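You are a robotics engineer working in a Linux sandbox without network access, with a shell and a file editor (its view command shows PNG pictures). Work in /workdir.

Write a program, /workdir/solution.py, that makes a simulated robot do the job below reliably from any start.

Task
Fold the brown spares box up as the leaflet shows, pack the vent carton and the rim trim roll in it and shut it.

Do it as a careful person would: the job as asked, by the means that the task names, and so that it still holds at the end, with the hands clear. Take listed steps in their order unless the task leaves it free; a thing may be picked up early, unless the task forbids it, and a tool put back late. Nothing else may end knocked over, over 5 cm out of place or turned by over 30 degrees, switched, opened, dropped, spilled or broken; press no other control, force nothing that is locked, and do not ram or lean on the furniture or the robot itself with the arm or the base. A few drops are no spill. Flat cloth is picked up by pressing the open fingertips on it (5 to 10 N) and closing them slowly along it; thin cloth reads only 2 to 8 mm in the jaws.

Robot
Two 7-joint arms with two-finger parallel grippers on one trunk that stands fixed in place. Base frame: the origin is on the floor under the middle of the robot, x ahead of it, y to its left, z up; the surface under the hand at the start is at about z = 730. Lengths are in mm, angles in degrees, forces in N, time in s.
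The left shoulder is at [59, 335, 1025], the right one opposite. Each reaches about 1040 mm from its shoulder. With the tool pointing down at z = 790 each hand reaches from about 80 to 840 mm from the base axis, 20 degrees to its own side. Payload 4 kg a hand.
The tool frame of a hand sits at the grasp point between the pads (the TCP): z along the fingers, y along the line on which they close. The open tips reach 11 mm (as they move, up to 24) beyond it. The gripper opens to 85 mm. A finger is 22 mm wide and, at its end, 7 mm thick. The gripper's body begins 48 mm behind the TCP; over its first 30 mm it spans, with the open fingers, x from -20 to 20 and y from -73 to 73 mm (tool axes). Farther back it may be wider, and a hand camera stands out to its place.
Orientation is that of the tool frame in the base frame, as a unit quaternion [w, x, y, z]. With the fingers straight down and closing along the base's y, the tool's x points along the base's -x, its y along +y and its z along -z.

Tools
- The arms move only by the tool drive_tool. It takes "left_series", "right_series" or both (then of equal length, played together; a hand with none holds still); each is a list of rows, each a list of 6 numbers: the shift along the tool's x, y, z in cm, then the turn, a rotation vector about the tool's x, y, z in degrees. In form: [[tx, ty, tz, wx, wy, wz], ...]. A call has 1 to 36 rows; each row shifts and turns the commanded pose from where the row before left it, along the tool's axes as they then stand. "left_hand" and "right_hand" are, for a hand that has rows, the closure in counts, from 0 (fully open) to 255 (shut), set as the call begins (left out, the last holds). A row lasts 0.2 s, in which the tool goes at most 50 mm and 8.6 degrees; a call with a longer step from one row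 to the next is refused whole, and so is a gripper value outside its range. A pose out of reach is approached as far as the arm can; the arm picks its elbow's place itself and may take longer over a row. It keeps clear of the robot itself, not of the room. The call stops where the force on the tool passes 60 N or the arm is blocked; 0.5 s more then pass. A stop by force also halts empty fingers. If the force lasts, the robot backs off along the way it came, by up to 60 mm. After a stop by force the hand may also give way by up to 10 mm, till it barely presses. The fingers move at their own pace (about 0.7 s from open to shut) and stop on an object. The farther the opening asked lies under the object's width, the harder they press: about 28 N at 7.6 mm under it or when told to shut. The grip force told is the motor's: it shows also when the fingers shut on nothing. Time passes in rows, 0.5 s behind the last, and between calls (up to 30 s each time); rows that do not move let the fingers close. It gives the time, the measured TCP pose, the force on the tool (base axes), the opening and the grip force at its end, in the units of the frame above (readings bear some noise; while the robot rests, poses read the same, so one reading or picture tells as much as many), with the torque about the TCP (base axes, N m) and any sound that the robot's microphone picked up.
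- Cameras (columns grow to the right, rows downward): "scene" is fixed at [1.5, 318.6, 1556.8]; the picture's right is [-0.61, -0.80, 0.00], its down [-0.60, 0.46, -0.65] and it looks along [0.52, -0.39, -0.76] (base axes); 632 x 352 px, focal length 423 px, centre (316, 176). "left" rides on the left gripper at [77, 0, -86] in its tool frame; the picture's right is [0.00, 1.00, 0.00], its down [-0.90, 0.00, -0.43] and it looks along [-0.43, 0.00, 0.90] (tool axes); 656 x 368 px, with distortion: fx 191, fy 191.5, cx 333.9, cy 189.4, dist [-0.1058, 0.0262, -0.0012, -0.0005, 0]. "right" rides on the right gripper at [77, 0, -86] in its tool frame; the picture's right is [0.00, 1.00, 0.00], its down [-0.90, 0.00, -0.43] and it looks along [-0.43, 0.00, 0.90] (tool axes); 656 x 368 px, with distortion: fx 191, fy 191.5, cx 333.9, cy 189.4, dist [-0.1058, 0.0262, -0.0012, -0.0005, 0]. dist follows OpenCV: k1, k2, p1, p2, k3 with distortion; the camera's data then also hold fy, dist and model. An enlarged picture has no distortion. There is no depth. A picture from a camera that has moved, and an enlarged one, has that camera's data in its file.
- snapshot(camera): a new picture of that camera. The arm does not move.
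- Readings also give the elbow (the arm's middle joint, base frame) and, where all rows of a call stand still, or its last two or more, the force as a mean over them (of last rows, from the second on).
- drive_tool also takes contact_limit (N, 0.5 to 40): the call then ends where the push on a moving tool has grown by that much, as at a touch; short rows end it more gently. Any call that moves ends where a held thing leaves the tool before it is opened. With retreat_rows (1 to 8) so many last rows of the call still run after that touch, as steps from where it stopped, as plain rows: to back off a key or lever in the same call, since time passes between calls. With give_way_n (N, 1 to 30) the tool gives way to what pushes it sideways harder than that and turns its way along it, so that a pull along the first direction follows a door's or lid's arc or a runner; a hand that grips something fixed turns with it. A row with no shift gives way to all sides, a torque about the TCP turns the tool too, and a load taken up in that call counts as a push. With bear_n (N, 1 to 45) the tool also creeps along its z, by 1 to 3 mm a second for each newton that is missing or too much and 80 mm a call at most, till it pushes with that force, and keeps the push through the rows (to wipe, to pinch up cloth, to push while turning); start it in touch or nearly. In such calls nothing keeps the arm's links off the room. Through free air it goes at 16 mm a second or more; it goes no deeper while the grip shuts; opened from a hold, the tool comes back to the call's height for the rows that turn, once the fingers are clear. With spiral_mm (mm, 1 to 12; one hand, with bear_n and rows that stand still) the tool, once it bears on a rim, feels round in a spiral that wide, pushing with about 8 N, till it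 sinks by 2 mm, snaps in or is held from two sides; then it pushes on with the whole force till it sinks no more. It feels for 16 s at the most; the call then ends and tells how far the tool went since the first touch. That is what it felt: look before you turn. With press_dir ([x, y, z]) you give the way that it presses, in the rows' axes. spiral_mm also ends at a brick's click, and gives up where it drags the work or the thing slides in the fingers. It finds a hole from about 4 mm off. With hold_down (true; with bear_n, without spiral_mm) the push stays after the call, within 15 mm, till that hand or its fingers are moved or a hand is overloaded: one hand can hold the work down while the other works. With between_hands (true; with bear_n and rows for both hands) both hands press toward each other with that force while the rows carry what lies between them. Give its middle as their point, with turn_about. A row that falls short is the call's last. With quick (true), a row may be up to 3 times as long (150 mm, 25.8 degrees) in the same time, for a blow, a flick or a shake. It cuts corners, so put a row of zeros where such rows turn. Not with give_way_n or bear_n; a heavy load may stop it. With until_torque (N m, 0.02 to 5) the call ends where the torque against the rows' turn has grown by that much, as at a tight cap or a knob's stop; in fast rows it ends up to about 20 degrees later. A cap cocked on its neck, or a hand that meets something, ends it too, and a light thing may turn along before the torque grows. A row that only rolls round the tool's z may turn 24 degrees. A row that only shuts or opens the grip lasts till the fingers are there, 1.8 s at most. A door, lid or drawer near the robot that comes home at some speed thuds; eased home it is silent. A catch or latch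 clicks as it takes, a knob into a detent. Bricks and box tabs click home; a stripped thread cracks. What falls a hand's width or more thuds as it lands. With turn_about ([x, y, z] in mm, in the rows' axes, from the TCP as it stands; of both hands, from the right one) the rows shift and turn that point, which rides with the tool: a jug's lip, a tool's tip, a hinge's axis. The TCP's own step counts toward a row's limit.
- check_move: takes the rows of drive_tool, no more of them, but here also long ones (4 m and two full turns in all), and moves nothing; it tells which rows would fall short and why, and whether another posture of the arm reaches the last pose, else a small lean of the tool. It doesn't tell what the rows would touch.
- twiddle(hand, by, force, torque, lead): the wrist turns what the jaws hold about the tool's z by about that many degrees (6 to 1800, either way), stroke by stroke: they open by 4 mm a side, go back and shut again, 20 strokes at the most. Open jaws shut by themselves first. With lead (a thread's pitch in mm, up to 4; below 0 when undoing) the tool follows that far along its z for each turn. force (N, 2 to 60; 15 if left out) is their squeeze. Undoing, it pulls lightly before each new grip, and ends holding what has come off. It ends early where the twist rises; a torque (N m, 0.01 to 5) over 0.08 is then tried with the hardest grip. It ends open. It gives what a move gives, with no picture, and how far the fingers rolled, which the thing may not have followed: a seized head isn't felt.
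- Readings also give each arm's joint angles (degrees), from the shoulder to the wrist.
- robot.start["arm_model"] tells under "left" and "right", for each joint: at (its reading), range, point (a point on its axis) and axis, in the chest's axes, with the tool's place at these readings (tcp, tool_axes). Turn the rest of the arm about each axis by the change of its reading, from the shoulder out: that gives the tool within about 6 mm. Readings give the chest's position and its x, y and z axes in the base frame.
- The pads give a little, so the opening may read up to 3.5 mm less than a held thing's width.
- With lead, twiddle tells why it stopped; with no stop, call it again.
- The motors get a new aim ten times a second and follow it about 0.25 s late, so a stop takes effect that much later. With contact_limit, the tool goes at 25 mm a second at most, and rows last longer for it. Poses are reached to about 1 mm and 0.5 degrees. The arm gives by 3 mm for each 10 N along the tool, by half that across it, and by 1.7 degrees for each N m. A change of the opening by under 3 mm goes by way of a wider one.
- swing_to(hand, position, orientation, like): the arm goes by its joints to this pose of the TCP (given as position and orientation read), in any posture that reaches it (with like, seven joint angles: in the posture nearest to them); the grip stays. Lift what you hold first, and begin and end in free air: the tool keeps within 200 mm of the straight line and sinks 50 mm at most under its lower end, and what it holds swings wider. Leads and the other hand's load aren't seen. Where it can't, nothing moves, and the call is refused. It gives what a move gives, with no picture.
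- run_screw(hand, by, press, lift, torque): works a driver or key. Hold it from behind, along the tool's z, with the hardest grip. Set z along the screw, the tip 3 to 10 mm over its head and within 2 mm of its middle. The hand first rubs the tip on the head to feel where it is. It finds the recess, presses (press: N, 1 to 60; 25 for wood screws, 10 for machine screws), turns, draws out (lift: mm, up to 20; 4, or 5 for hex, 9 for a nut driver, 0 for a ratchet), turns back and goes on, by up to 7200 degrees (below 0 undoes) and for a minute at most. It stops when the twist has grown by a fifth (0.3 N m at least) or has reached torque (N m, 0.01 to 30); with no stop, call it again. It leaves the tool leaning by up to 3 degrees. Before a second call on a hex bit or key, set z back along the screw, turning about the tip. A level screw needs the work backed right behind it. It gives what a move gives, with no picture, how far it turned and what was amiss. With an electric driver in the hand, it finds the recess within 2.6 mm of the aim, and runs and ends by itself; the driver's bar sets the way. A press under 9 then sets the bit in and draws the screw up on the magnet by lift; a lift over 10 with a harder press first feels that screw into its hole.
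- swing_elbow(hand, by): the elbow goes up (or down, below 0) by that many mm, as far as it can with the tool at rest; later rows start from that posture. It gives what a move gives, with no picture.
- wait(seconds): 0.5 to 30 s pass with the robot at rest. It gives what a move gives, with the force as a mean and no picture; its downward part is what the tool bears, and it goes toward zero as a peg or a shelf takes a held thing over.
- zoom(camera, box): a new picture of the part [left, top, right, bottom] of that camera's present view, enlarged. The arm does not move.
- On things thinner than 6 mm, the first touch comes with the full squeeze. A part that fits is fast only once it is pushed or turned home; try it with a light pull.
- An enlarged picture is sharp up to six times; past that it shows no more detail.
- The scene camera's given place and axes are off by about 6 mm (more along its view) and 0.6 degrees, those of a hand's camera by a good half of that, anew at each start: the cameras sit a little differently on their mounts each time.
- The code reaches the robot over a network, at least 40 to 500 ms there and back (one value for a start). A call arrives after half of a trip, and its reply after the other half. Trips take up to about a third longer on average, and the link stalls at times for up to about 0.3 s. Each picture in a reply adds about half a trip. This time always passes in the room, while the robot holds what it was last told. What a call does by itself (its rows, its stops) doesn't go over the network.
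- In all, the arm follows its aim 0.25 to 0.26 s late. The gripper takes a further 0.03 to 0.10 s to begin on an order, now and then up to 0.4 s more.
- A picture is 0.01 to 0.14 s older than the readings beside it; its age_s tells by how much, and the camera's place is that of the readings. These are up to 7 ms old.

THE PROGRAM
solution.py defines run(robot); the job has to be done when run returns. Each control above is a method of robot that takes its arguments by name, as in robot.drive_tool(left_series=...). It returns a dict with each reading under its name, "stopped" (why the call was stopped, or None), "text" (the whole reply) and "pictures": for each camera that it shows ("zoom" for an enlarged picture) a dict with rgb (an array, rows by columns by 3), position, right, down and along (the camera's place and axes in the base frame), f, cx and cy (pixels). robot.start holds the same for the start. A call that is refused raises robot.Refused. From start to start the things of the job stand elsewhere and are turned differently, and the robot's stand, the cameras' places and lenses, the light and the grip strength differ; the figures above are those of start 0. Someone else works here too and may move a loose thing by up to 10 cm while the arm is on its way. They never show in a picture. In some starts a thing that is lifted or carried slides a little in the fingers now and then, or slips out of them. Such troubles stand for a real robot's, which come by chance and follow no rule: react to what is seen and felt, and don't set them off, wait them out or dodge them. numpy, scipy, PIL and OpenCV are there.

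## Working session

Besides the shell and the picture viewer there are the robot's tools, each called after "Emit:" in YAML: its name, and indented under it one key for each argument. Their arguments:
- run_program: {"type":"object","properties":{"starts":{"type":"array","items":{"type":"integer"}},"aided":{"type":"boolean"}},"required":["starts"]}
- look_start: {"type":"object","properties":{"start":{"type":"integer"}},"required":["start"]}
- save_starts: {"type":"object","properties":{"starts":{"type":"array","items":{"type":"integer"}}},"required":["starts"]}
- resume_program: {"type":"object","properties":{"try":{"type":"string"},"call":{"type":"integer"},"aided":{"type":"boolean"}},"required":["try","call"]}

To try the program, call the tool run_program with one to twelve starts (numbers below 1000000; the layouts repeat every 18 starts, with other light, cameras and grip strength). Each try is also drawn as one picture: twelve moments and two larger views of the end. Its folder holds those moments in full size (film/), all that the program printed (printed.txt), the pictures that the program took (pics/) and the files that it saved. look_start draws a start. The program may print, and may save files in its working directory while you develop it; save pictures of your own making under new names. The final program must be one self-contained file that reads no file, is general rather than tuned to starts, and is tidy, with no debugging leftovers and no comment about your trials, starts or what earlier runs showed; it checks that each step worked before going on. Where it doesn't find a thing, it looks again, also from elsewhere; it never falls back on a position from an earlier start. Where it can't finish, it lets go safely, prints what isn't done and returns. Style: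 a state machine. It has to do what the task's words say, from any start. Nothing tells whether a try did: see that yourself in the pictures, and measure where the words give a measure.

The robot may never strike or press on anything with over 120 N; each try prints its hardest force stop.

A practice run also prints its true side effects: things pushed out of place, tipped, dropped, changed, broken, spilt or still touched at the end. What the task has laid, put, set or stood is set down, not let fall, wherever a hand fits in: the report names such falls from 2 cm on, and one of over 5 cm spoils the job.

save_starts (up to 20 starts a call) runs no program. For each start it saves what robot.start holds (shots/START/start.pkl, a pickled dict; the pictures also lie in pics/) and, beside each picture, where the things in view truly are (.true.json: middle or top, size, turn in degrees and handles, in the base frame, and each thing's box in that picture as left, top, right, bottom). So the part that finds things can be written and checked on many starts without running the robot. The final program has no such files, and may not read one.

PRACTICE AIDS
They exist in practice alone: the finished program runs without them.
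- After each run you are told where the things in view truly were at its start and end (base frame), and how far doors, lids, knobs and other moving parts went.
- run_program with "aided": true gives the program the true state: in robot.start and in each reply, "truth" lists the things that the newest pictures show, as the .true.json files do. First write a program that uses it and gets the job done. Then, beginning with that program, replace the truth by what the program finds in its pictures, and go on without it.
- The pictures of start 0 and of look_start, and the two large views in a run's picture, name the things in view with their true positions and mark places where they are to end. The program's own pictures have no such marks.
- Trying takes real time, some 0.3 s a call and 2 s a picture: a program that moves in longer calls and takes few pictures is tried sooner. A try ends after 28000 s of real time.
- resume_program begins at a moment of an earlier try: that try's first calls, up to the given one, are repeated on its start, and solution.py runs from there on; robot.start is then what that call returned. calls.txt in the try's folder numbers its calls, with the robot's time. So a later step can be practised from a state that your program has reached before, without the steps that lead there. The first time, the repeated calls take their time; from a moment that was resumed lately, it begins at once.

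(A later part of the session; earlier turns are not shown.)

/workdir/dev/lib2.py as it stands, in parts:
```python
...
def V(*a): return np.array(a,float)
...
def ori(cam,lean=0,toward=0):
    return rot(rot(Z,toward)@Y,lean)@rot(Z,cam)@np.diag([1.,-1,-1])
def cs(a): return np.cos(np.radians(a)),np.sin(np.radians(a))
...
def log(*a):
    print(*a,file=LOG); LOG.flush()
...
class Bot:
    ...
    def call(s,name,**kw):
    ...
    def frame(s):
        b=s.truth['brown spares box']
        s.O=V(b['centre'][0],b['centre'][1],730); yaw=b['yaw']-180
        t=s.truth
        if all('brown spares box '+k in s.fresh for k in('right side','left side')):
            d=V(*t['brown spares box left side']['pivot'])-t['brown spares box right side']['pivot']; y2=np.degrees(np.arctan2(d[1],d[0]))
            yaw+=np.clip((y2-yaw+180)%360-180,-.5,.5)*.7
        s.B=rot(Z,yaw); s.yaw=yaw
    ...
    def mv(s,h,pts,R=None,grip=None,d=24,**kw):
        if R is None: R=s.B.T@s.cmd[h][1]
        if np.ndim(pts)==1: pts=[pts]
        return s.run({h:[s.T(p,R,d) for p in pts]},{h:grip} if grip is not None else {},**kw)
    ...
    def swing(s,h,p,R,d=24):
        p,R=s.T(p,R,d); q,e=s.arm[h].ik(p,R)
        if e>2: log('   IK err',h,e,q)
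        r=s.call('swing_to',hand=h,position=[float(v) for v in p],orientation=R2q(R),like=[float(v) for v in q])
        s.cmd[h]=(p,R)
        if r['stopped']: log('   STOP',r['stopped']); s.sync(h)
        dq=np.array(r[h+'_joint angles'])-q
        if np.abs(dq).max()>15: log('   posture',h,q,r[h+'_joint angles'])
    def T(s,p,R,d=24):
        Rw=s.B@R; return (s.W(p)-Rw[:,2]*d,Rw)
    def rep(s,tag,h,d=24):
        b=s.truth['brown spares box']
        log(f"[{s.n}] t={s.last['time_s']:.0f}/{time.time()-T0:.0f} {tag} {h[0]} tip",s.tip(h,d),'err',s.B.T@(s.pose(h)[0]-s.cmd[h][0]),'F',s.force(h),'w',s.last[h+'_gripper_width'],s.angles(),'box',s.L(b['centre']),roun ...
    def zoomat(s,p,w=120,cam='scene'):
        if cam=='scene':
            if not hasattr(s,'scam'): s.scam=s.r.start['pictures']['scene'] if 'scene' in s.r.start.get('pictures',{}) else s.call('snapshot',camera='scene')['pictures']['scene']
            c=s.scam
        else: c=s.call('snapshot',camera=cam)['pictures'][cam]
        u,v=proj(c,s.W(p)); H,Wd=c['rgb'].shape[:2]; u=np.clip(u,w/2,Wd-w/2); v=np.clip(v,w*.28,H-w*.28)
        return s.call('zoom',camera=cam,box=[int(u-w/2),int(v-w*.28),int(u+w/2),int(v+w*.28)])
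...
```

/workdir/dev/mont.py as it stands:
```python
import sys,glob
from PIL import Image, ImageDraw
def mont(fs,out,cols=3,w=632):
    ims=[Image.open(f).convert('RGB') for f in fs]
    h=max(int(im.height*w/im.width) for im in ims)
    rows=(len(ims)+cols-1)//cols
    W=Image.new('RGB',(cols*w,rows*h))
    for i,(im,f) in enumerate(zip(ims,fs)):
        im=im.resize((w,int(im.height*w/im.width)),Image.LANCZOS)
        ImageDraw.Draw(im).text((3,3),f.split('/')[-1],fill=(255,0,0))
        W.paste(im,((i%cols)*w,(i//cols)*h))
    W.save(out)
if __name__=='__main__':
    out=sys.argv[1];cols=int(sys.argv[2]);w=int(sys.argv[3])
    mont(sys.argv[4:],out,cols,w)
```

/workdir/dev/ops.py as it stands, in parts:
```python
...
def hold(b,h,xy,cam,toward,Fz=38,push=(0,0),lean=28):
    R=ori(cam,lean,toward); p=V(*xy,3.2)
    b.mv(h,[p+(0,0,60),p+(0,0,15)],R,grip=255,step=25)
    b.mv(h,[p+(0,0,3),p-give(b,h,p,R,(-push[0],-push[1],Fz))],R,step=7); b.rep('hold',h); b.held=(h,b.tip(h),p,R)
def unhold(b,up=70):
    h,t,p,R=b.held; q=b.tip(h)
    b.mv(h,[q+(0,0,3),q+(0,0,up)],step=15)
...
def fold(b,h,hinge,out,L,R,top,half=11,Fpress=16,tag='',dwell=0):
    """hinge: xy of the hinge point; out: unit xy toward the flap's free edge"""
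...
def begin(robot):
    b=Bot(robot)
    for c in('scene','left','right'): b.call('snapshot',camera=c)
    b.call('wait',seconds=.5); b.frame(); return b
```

Emit:
resume_program:
  try: "020_start4"
  call: 105
  aided: true

```text
start 4: the program ran to its end; ended at 332 s after 43 calls; force stops 0; side effects: none; picture: runs/021_start4/film.png
truly, at the start (base frame, mm): brown spares box middle [466.0, -7.0, 731.0], turned 174.0 degrees; vent carton middle [385.0, 251.0, 744.0], turned 99.0 degrees; brown spares box inside top [466.0, -9.0, 733.0], turned 174.0 degrees; rim trim roll middle [594.0, 234.0, 740.0], turned 11.0 degrees; brown spares box inner wall middle [482.0, 147.0, 731.0], turned to 0.0 degrees (shut 90.0, open 0.0); brown spares box back wall middle [456.0, -111.0, 731.0], turned to -0.0 degrees (shut 90.0, open 0.0); brown spares box wall top middle [479.0, 122.0, 731.0], turned to -0.0 degrees (shut 90.0, open 0.0); brown spares box front wall middle [477.0, 96.0, 731.0], turned to -0.0 degrees (shut 90.0, open 0.0); brown spares box lid middle [446.0, -210.0, 731.0], turned to 0.0 degrees (shut 90.0, open 0.0); brown spares box right back ear middle [337.0, -98.0, 731.0], turned to 0.0 degrees (shut 90.0, open 0.0); brown spares box left front ear middle [595.0, 87.0, 731.0], turned to -0.0 degrees (shut 90.0, open 0.0); brown spares box left back ear middle [574.0, -123.0, 731.0], turned to 0.0 degrees (shut 90.0, open 0.0); brown spares box right side middle [348.0, 5.0, 731.0], turned to 0.0 degrees (shut 90.0, open 0.0); brown spares box right lid wing middle [337.0, -201.0, 731.0], turned to 0.0 degrees (shut 90.0, open 0.0); brown spares box left side middle [585.0, -19.0, 731.0], turned to 0.0 degrees (shut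 90.0, open 0.0); brown spares box left lid wing middle [554.0, -224.0, 731.0], turned to 0.0 degrees (shut 90.0, open 0.0)
truly, at the end (base frame, mm): brown spares box middle [459.0, -5.0, 732.0], turned 174.0 degrees; vent carton middle [385.0, 251.0, 744.0], turned 99.0 degrees; brown spares box inside top [458.0, -6.0, 733.0], turned 174.0 degrees; rim trim roll middle [594.0, 234.0, 740.0], turned 11.0 degrees; brown spares box right lid wing middle [345.0, -201.0, 749.0], turned to 82.5 degrees (shut 90.0, open 0.0); brown spares box left lid wing middle [535.0, -219.0, 748.0], turned to 73.6 degrees (shut 90.0, open 0.0); brown spares box lid middle [439.0, -207.0, 731.0], turned to 0.1 degrees (shut 90.0, open 0.0); brown spares box back wall middle [449.0, -109.0, 732.0], turned to -0.1 degrees (shut 90.0, open 0.0); brown spares box lid flap middle [430.0, -301.0, 732.0], turned to 0.3 degrees (shut 90.0, open 0.0); brown spares box left back ear middle [522.0, -91.0, 754.0], turned to 87.3 degrees (shut 90.0, open 0.0); brown spares box right back ear middle [380.0, -77.0, 754.0], turned to 87.0 degrees (shut 90.0, open 0.0); brown spares box left side middle [555.0, -14.0, 754.0], turned to 88.9 degrees (shut 90.0, open 0.0); brown spares box right side middle [362.0, 5.0, 754.0], turned to 88.9 degrees (shut 90.0, open 0.0); brown spares box wall top middle [466.0, 73.0, 777.0], turned to 85.5 degrees (shut 90.0, open 0.0); brown spares box inner wall middle [466.0, 70.0, 755.0], turned to 93.6 degrees (shut 90.0, open 0.0); spares box leaflet middle [777.0, -168.0, 863.0], turned -94.0 degrees
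truly, parts that move: brown spares box inner wall turns from 90 (shut) to 0 (open) degrees: 0 at the start, 0 to 101.6 on the way, 93.6 at the end; brown spares box back wall turns from 90 (shut) to 0 (open) degrees: -0 at the start, -0.2 to 0.3 on the way, -0.1 at the end; brown spares box wall top turns from 90 (shut) to 0 (open) degrees: -0 at the start, -0 to 98 on the way, 85.5 at the end; brown spares box front wall turns from 90 (shut) to 0 (open) degrees: -0 at the start, -0.1 to 91.1 on the way, 89.4 at the end; brown spares box lid turns from 90 (shut) to 0 (open) degrees: 0 at the start, -0.3 to 0.2 on the way, 0.1 at the end; brown spares box right back ear turns from 90 (shut) to 0 (open) degrees: 0 at the start, 0 to 87.1 on the way, 87 at the end; brown spares box left front ear turns from 90 (shut) to 0 (open) degrees: -0 at the start, -0 to 100.2 on the way, 89.6 at the end; brown spares box left back ear turns from 90 (shut) to 0 (open) degrees: 0 at the start, 0 to 87.4 on the way, 87.3 at the end
```

```bash
cd /workdir; d=$(ls -d runs/*|tail -1); cat $d/log.txt | sed 's/[NF][BF]E=[^ ]* //g'; ls $d/pics | tail -3
```

```text
[7] t=215/77 press top l tip [ 1.1 79.  48.9] err [1.  0.8 0.9] F [1.  0.2 1.8] w 0.1 NS=89 FS=89 FW=90 WT=79 IW=100 box [0. 0. 1.] 0.0 0
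   TEXT heard: click, click
   KEY heard click, click
[8] t=216/78 press top l tip [ 1.1 78.8 48.5] err [0.9 0.6 4.5] F [0.5 1.9 7.9] w 0.1 NS=89 FS=89 FW=90 WT=81 IW=98 box [0. 0. 1.] 0.0 0
[9] t=217/79 press top l tip [ 1.1 78.1 48.2] err [ 1.  -0.1  8.2] F [-2.   1.  15.5] w 0.1 NS=89 FS=89 FW=90 WT=81 IW=98 box [0. 0. 1.] 0.0 0
[10] t=218/81 press top l tip [ 1.1 77.8 47.8] err [ 0.9 -0.4 11.8] F [-2.6  2.1 24.5] w 0.1 NS=89 FS=89 FW=91 WT=84 IW=95 box [0. 0. 1.] 0.0 0
[11] t=219/82 released l tip [ -1.1  78.3 100. ] err [-1.2  0.1  0. ] F [-0.1 -0.   0.3] w 0.1 NS=89 FS=89 FW=89 WT=85 IW=94 box [0. 0. 1.] 0.0 0
[18] t=238/100 hold l tip [ -39.9 -208.8    3.1] err [-1.3 -9.4 26.5] F [-7.1  0.3 38.1] w 0.1 NS=89 FS=89 FW=89? WT=85? IW=94 box [0. 0. 2.] 0.0 0
[21] t=244/107 preload r tip [ 138.2 -215.     0.2] err [10.  -0.6  5.9] F [13.7 -0.7  6.2] w 0.0 NS=89 FS=89 FW=89? WT=85? IW=94 box [0. 0. 2.] 0.0 0
[22] t=245/110 lift r tip [ 134.  -214.8   18. ] err [11.6 -0.1  5. ] F [18.2  0.6  3.6] w 0.0 NS=89 FS=89 FW=89? WT=85? IW=94 FWg=29 box [0. 0. 2.] 0.0 0
[23] t=246/111 rest r tip [ 149.8 -215.6    2.1] err [ 0.3 -0.6  1.1] F [-0.1 -0.9 -0.5] w 0.0 NS=89 FS=89 FW=89? WT=85? IW=94 FWg=9 box [0. 0. 2.] 0.0 0
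  follow [-0.1 -0.   0. ]
[24] t=250/116 sweep r tip [  81.5 -214.8   20.5] err [1.6 0.3 2. ] F [2.9 0.9 3.2] w 0.0 NS=89 FS=89 FW=89? WT=85? IW=94 FWg=139 box [0.1 0.  2. ] 0.0 0
[25] t=250/118 press 139.1 r tip [  81.6 -214.8   20.6] err [1.4 0.4 0.6] F [ 2.5 -0.2  2.9] w 0.0 NS=89 FS=89 FW=89? WT=85? IW=94 FWg=139 box [0.1 0.  2. ] 0.0 0
[26] t=252/121 rest r tip [ 129.5 -216.3   74.1] err [-0.1 -1.3 -0.9] F [-0.7 -0.3  0.2] w 0.0 NS=89 FS=89 FW=89? WT=85? IW=94 FWg=74 box [0.1 0.  2. ] 0.0 0
[32] t=279/147 hold l tip [  39.4 -209.4    3.4] err [13.9 -6.2 32.7] F [ 7.7  0.8 38.6] w 0.1 NS=89 FS=89 FW=89 WT=85 IW=94 FWg=74 box [0. 0. 2.] 0.2 0
[35] t=284/154 preload r tip [-140.6 -215.5    0.1] err [-10.   -0.9   0.1] F [-19.9   1.4   4.7] w 0.0 NS=89 FS=89 FW=89 WT=85 IW=94 FWg=74 box [0. 0. 2.] 0.2 0
[36] t=286/156 lift r tip [-136.2 -215.6   18.2] err [-10.7  -0.7  -0.7] F [-18.5   1.7   4.4] w 0.0 NS=89 FS=89 FW=89 WT=85 IW=94 NW=29 FWg=74 box [0. 0. 2.] 0.2 0
[37] t=287/158 rest r tip [-149.3 -215.6    0.8] err [ 0.2 -0.6 -0.2] F [ 0.6 -0.2 -0.3] w 0.0 NS=89 FS=89 FW=89 WT=85 IW=94 NW=9 FWg=74 box [0. 0. 2.] 0.2 0
  follow [-0.   0.1  0. ]
[38] t=291/163 sweep r tip [ -81.8 -215.5   20.6] err [-1.  -0.4  0.6] F [-3.9 -0.4  1. ] w 0.0 NS=89 FS=89 FW=89 WT=85 IW=94 NW=141 FWg=74 box [ 0.  -0.1  2. ] 0.2 0
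[39] t=292/165 press 136.0 r tip [ -82.  -215.7   22.3] err [-0.7 -0.5  0.8] F [-3.   1.   0.4] w 0.0 NS=89 FS=89 FW=89 WT=85 IW=94 NW=138 FWg=74 box [ 0.  -0.1  2. ] 0.2 0
[40] t=317/189 dwell r tip [ -81.7 -215.9   21.9] err [-0.4 -0.7  0.4] F [-3.1  0.6  1.8] w 0.0 NS=89 FS=89 FW=89 WT=86 IW=94 NW=140 FWg=74 box [ 0.  -0.1  2. ] 0.2 0
[41] t=319/192 rest r tip [-128.2 -215.5   74.4] err [ 1.1 -0.5 -0.6] F [ 0.1 -0.3 -0.5] w 0.0 NS=89 FS=89 FW=89 WT=86 IW=94 NW=82 FWg=74 box [ 0.  -0.1  2. ] 0.2 0
[42] t=330/202 later r tip [-128.  -215.5   74.1] err [ 1.4 -0.5 -0.9] F [ 0.  -0.1  0. ] w 0.0 NS=89 FS=89 FW=89 WT=86 IW=94 NW=82 FWg=74 box [ 0.  -0.1  2. ] 0.2 0
146_left.png
148_zoom.json
148_zoom.png
```

```bash
cd /workdir; tail -1 runs/021_start4/calls.txt; cat dev/lib2.py dev/ops.py > solution.py; cat >> solution.py <<'E'
def repress(b,h,hinge,out,L,R,top,dwell):
    o=V(*out,0); H=V(*hinge,0)
    def P(th,r,up=0):
        c,s=cs(th); return H+o*(r*c+11)+Z*(r*s+up)
    b.mv(h,[P(50,L,50),P(60,L-7)]+[P(t,L-7) for t in range(75,166,15)]+[P(top,L-7,1)],R); b.rep('press',h)
    b.call('wait',seconds=dwell); b.rep('dwell',h)
    b.mv(h,[P(t,L-7,6) for t in np.arange(top-5,89,-15)]+[P(70,L+5,8),P(0,L-10,75)],R); b.rep('rest',h)
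def run(robot):
    b=begin(robot)
    b.swing('left',(40,-209,100),ori(360,28,90)); b.swing('right',(-130,-215,90),ori(180))
    hold(b,'left',(40,-209),360,90,Fz=25)
    repress(b,'right',(-92,-215),(-1,0),36.5,ori(180),180,5)
    unhold(b)
    b.run({'left':[b.T((0,-80,150),ori(360,28,90))],'right':[b.T((0,-320,150),ori(180))]})
    b.swing('left',(-40,-150,150),ori(180,28,90)); b.swing('right',(150,-215,120),ori(0)); b.frame()
    hold(b,'left',(-40,-209),180,90,Fz=25)
    repress(b,'right',(92,-215),(1,0),36.5,ori(0),180,5)
    unhold(b); b.mv('left',(0,-160,80)); b.mv('right',(0,-330,100)); b.swing('right',(0,-330,100),ori(270)); b.frame()
    hold(b,'left',(0,-160),180,90,push=(0,-8))
    fold(b,'right',(0,-279.6),(0,-1),36.9,ori(270),178,Fpress=6,dwell=5)
    unhold(b); b.mv('left',(0,0,130)); b.zoomat((0,-200,20),300,'left'); b.rep('end','left'); log('CREASED',b.n)
E
```

```text
148 332.2 s drive_tool
```

Emit:
resume_program:
  try: "021_start4"
  call: 148
  aided: true

```text
start 4: the program ran to its end; ended at 435 s after 42 calls; force stops 0; side effects: none; picture: runs/022_start4/film.png
truly, at the start (base frame, mm): brown spares box middle [466.0, -7.0, 731.0], turned 174.0 degrees; vent carton middle [385.0, 251.0, 744.0], turned 99.0 degrees; brown spares box inside top [466.0, -9.0, 733.0], turned 174.0 degrees; rim trim roll middle [594.0, 234.0, 740.0], turned 11.0 degrees; brown spares box inner wall middle [482.0, 147.0, 731.0], turned to 0.0 degrees (shut 90.0, open 0.0); brown spares box back wall middle [456.0, -111.0, 731.0], turned to -0.0 degrees (shut 90.0, open 0.0); brown spares box wall top middle [479.0, 122.0, 731.0], turned to -0.0 degrees (shut 90.0, open 0.0); brown spares box front wall middle [477.0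, 96.0, 731.0], turned to -0.0 degrees (shut 90.0, open 0.0); brown spares box lid middle [446.0, -210.0, 731.0], turned to 0.0 degrees (shut 90.0, open 0.0); brown spares box right back ear middle [337.0, -98.0, 731.0], turned to 0.0 degrees (shut 90.0, open 0.0); brown spares box left front ear middle [595.0, 87.0, 731.0], turned to -0.0 degrees (shut 90.0, open 0.0); brown spares box left back ear middle [574.0, -123.0, 731.0], turned to 0.0 degrees (shut 90.0, open 0.0); brown spares box right side middle [348.0, 5.0, 731.0], turned to 0.0 degrees (shut 90.0, open 0.0); brown spares box right lid wing middle [337.0, -201.0, 731.0], turned to 0.0 degrees (shut 90.0, open 0.0); brown spares box left side middle [585.0, -19.0, 731.0], turned to 0.0 degrees (shut 90.0, open 0.0); brown spares box left lid wing middle [554.0, -224.0, 731.0], turned to 0.0 degrees (shut 90.0, open 0.0)
truly, at the end (base frame, mm): brown spares box middle [458.0, -4.0, 732.0], turned 174.0 degrees; vent carton middle [385.0, 251.0, 744.0], turned 99.0 degrees; brown spares box inside top [458.0, -6.0, 733.0], turned 174.0 degrees; rim trim roll middle [594.0, 234.0, 740.0], turned 11.0 degrees; brown spares box lid flap middle [432.0, -278.0, 749.0], turned to 102.8 degrees (shut 90.0, open 0.0); brown spares box wall top middle [466.0, 74.0, 777.0], turned to 85.5 degrees (shut 90.0, open 0.0); brown spares box inner wall middle [466.0, 70.0, 755.0], turned to 93.6 degrees (shut 90.0, open 0.0); brown spares box front wall middle [466.0, 77.0, 754.0], turned to 89.4 degrees (shut 90.0, open 0.0); brown spares box lid middle [439.0, -206.0, 731.0], turned to 0.1 degrees (shut 90.0, open 0.0); brown spares box right side middle [362.0, 5.0, 754.0], turned to 88.9 degrees (shut 90.0, open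 0.0); brown spares box left side middle [555.0, -13.0, 754.0], turned to 88.9 degrees (shut 90.0, open 0.0); brown spares box right lid wing middle [351.0, -201.0, 748.0], turned to 101.6 degrees (shut 90.0, open 0.0); brown spares box left lid wing middle [527.0, -218.0, 748.0], turned to 101.4 degrees (shut 90.0, open 0.0); brown spares box right back ear middle [380.0, -76.0, 754.0], turned to 86.9 degrees (shut 90.0, open 0.0); brown spares box left back ear middle [522.0, -90.0, 754.0], turned to 87.2 degrees (shut 90.0, open 0.0); brown spares box back wall middle [448.0, -108.0, 732.0], turned to -0.1 degrees (shut 90.0, open 0.0)
truly, parts that move: brown spares box inner wall turns from 90 (shut) to 0 (open) degrees: 0 at the start, 0 to 100.3 on the way, 93.6 at the end; brown spares box back wall turns from 90 (shut) to 0 (open) degrees: -0 at the start, -0.2 to -0 on the way, -0.1 at the end; brown spares box wall top turns from 90 (shut) to 0 (open) degrees: -0 at the start, -0 to 85.5 on the way, 85.5 at the end; brown spares box front wall turns from 90 (shut) to 0 (open) degrees: -0 at the start, -0 to 90.6 on the way, 89.4 at the end; brown spares box lid turns from 90 (shut) to 0 (open) degrees: 0 at the start, -0.1 to 0.2 on the way, 0.1 at the end; brown spares box right back ear turns from 90 (shut) to 0 (open) degrees: 0 at the start, 0 to 87.1 on the way, 86.9 at the end; brown spares box left front ear turns from 90 (shut) to 0 (open) degrees: -0 at the start, -0 to -0 on the way, -0 at the end; brown spares box left back ear turns from 90 (shut) to 0 (open) degrees: 0 at the start, 0 to 87.4 on the way, 87.2 at the end
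```

```bash
cd /workdir; d=$(ls -d runs/*|tail -1); cat $d/log.txt | sed 's/[NF][BF]E=[^ ]* //g;s/NS=.*IW=[^ ]* //'; tail -1 $d/calls.txt; python3 dev/mont.py m1.png 2 656 $(ls $d/pics/*.png | tail -2)
```

```text
[8] t=340/150 hold l tip [  41.3 -209.4    3.3] err [ 5.9 -5.1 20.1] F [ 1.5 -0.5 23.5] w 0.1 NW=82 FWg=73 box [0. 0. 2.] -0.2 0
[9] t=343/154 press r tip [ -74.9 -214.3    6.2] err [-1.5  0.7  5.2] F [-4.7 -1.6 12.6] w 0.0 NW=172 FWg=73 box [0. 0. 2.] -0.2 0
[10] t=349/161 dwell r tip [ -74.8 -214.3    6.2] err [-1.4  0.7  5.2] F [-4.9 -1.6 13.1] w 0.0 NW=172 FWg=73 box [0. 0. 2.] -0.2 0
[11] t=351/164 rest r tip [-130.8 -214.9   74. ] err [-1.3  0.1 -1. ] F [-0.1 -0.   0.4] w 0.0 NW=102 FWg=73 box [0. 0. 2.] -0.2 0
[17] t=379/189 hold l tip [ -40.2 -207.4    3.2] err [ 3.4 -3.9 18.3] F [-1.5  5.7 26.2] w 0.1 NW=102 FWg=73 box [-1.  -0.1  2. ] -0.3 0
[18] t=382/193 press r tip [  74.8 -213.8    6.6] err [1.3 1.1 5.6] F [2.3 0.6 8.5] w 0.0 NW=102 FWg=172 box [-1.  -0.1  2. ] -0.3 0
[19] t=388/199 dwell r tip [  74.9 -213.9    6.6] err [1.3 1.  5.6] F [1.8 0.2 8.7] w 0.0 NW=102 FWg=172 box [-1.  -0.1  2. ] -0.3 0
[20] t=390/201 rest r tip [ 130.8 -213.2   76.7] err [1.4 1.7 1.7] F [ 0.9 -0.4 -1.1] w 0.0 NW=102 FWg=102 box [-1.  -0.1  2. ] -0.3 0
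[26] t=406/216 hold l tip [   0.5 -160.4    2.9] err [ 7.8 -2.1 25. ] F [-0.3  8.2 38. ] w 0.1 NW=102 FWg=101 box [0. 0. 2.] -0.3 0
[29] t=411/222 preload r tip [  -0.2 -327.7    0. ] err [ -0.9 -10.8   0.9] F [ -0.9 -15.4   3.4] w 0.0 NW=102 FWg=101 box [0. 0. 2.] -0.3 0
[30] t=412/226 lift r tip [  -0.2 -322.4   19.1] err [ -0.1 -10.6   1. ] F [ -0.5 -17.9   4.7] w 0.0 NW=102 FWg=101 FL=32 box [0. 0. 2.] -0.3 0
[31] t=413/228 rest r tip [   0.1 -337.1    0.4] err [ 0.1  0.4 -0.6] F [-0.7  0.8 -0.1] w 0.0 NW=102 FWg=101 FL=10 box [0. 0. 2.] -0.3 0
  follow [ 0.  -0.1  0. ]
[32] t=417/232 sweep r tip [   0.3 -268.7   21.6] err [ 0.5 -1.   1.6] F [ 0.1 -3.4  1.9] w 0.0 NW=102 FWg=101 FL=140 box [-0.   0.1  2. ] -0.3 0
[33] t=418/235 press 171.4 r tip [   0.4 -261.4    6.3] err [ 1.1 -1.9  5.9] F [-2.1 -4.8 13.6] w 0.0 NW=102 FWg=101 FL=172 box [-0.   0.1  2. ] -0.3 0
[34] t=419/236 press 171.8 r tip [   0.5 -261.4    6.1] err [ 1.1 -2.2  9.8] F [-3.2 -7.1 24.5] w 0.0 NW=102 FWg=101 FL=172 box [-0.   0.1  2. ] -0.3 0
[35] t=420/237 press 172.0 r tip [   0.4 -261.4    6. ] err [ 1.1 -2.6 13.5] F [-5.5 -7.9 31.7] w 0.0 NW=102 FWg=101 FL=172 box [-0.   0.1  2. ] -0.3 0
[36] t=421/239 press 172.2 r tip [   0.5 -261.3    5.9] err [ 1.1 -2.9 17.1] F [ -7.9 -10.5  41.5] w 0.0 NW=102 FWg=101 FL=172 box [-0.   0.1  2. ] -0.3 0
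[37] t=427/245 dwell r tip [   0.6 -261.3    5.9] err [ 1.2 -2.9 17.1] F [-7.3 -9.7 42.2] w 0.0 NW=102 FWg=101 FL=172 box [1.  0.2 2. ] 0.7 0
[38] t=429/249 rest r tip [  -0.5 -318.1   75.5] err [-0.6 -0.7  0.5] F [ 0.4  0.2 -0.3] w 0.0 NW=102 FWg=101 FL=103 box [1.  0.2 2. ] 0.7 0
[42] t=434/256 end l tip [ -0.7  -1.2 131.1] err [-0.8 -1.1  1.1] F [ 0.1 -0.9 -0.6] w 0.1 NW=102 FWg=101 FL=103 box [-0.   0.1  2. ] -0.3 0
CREASED 42
190 434.5 s zoom
```

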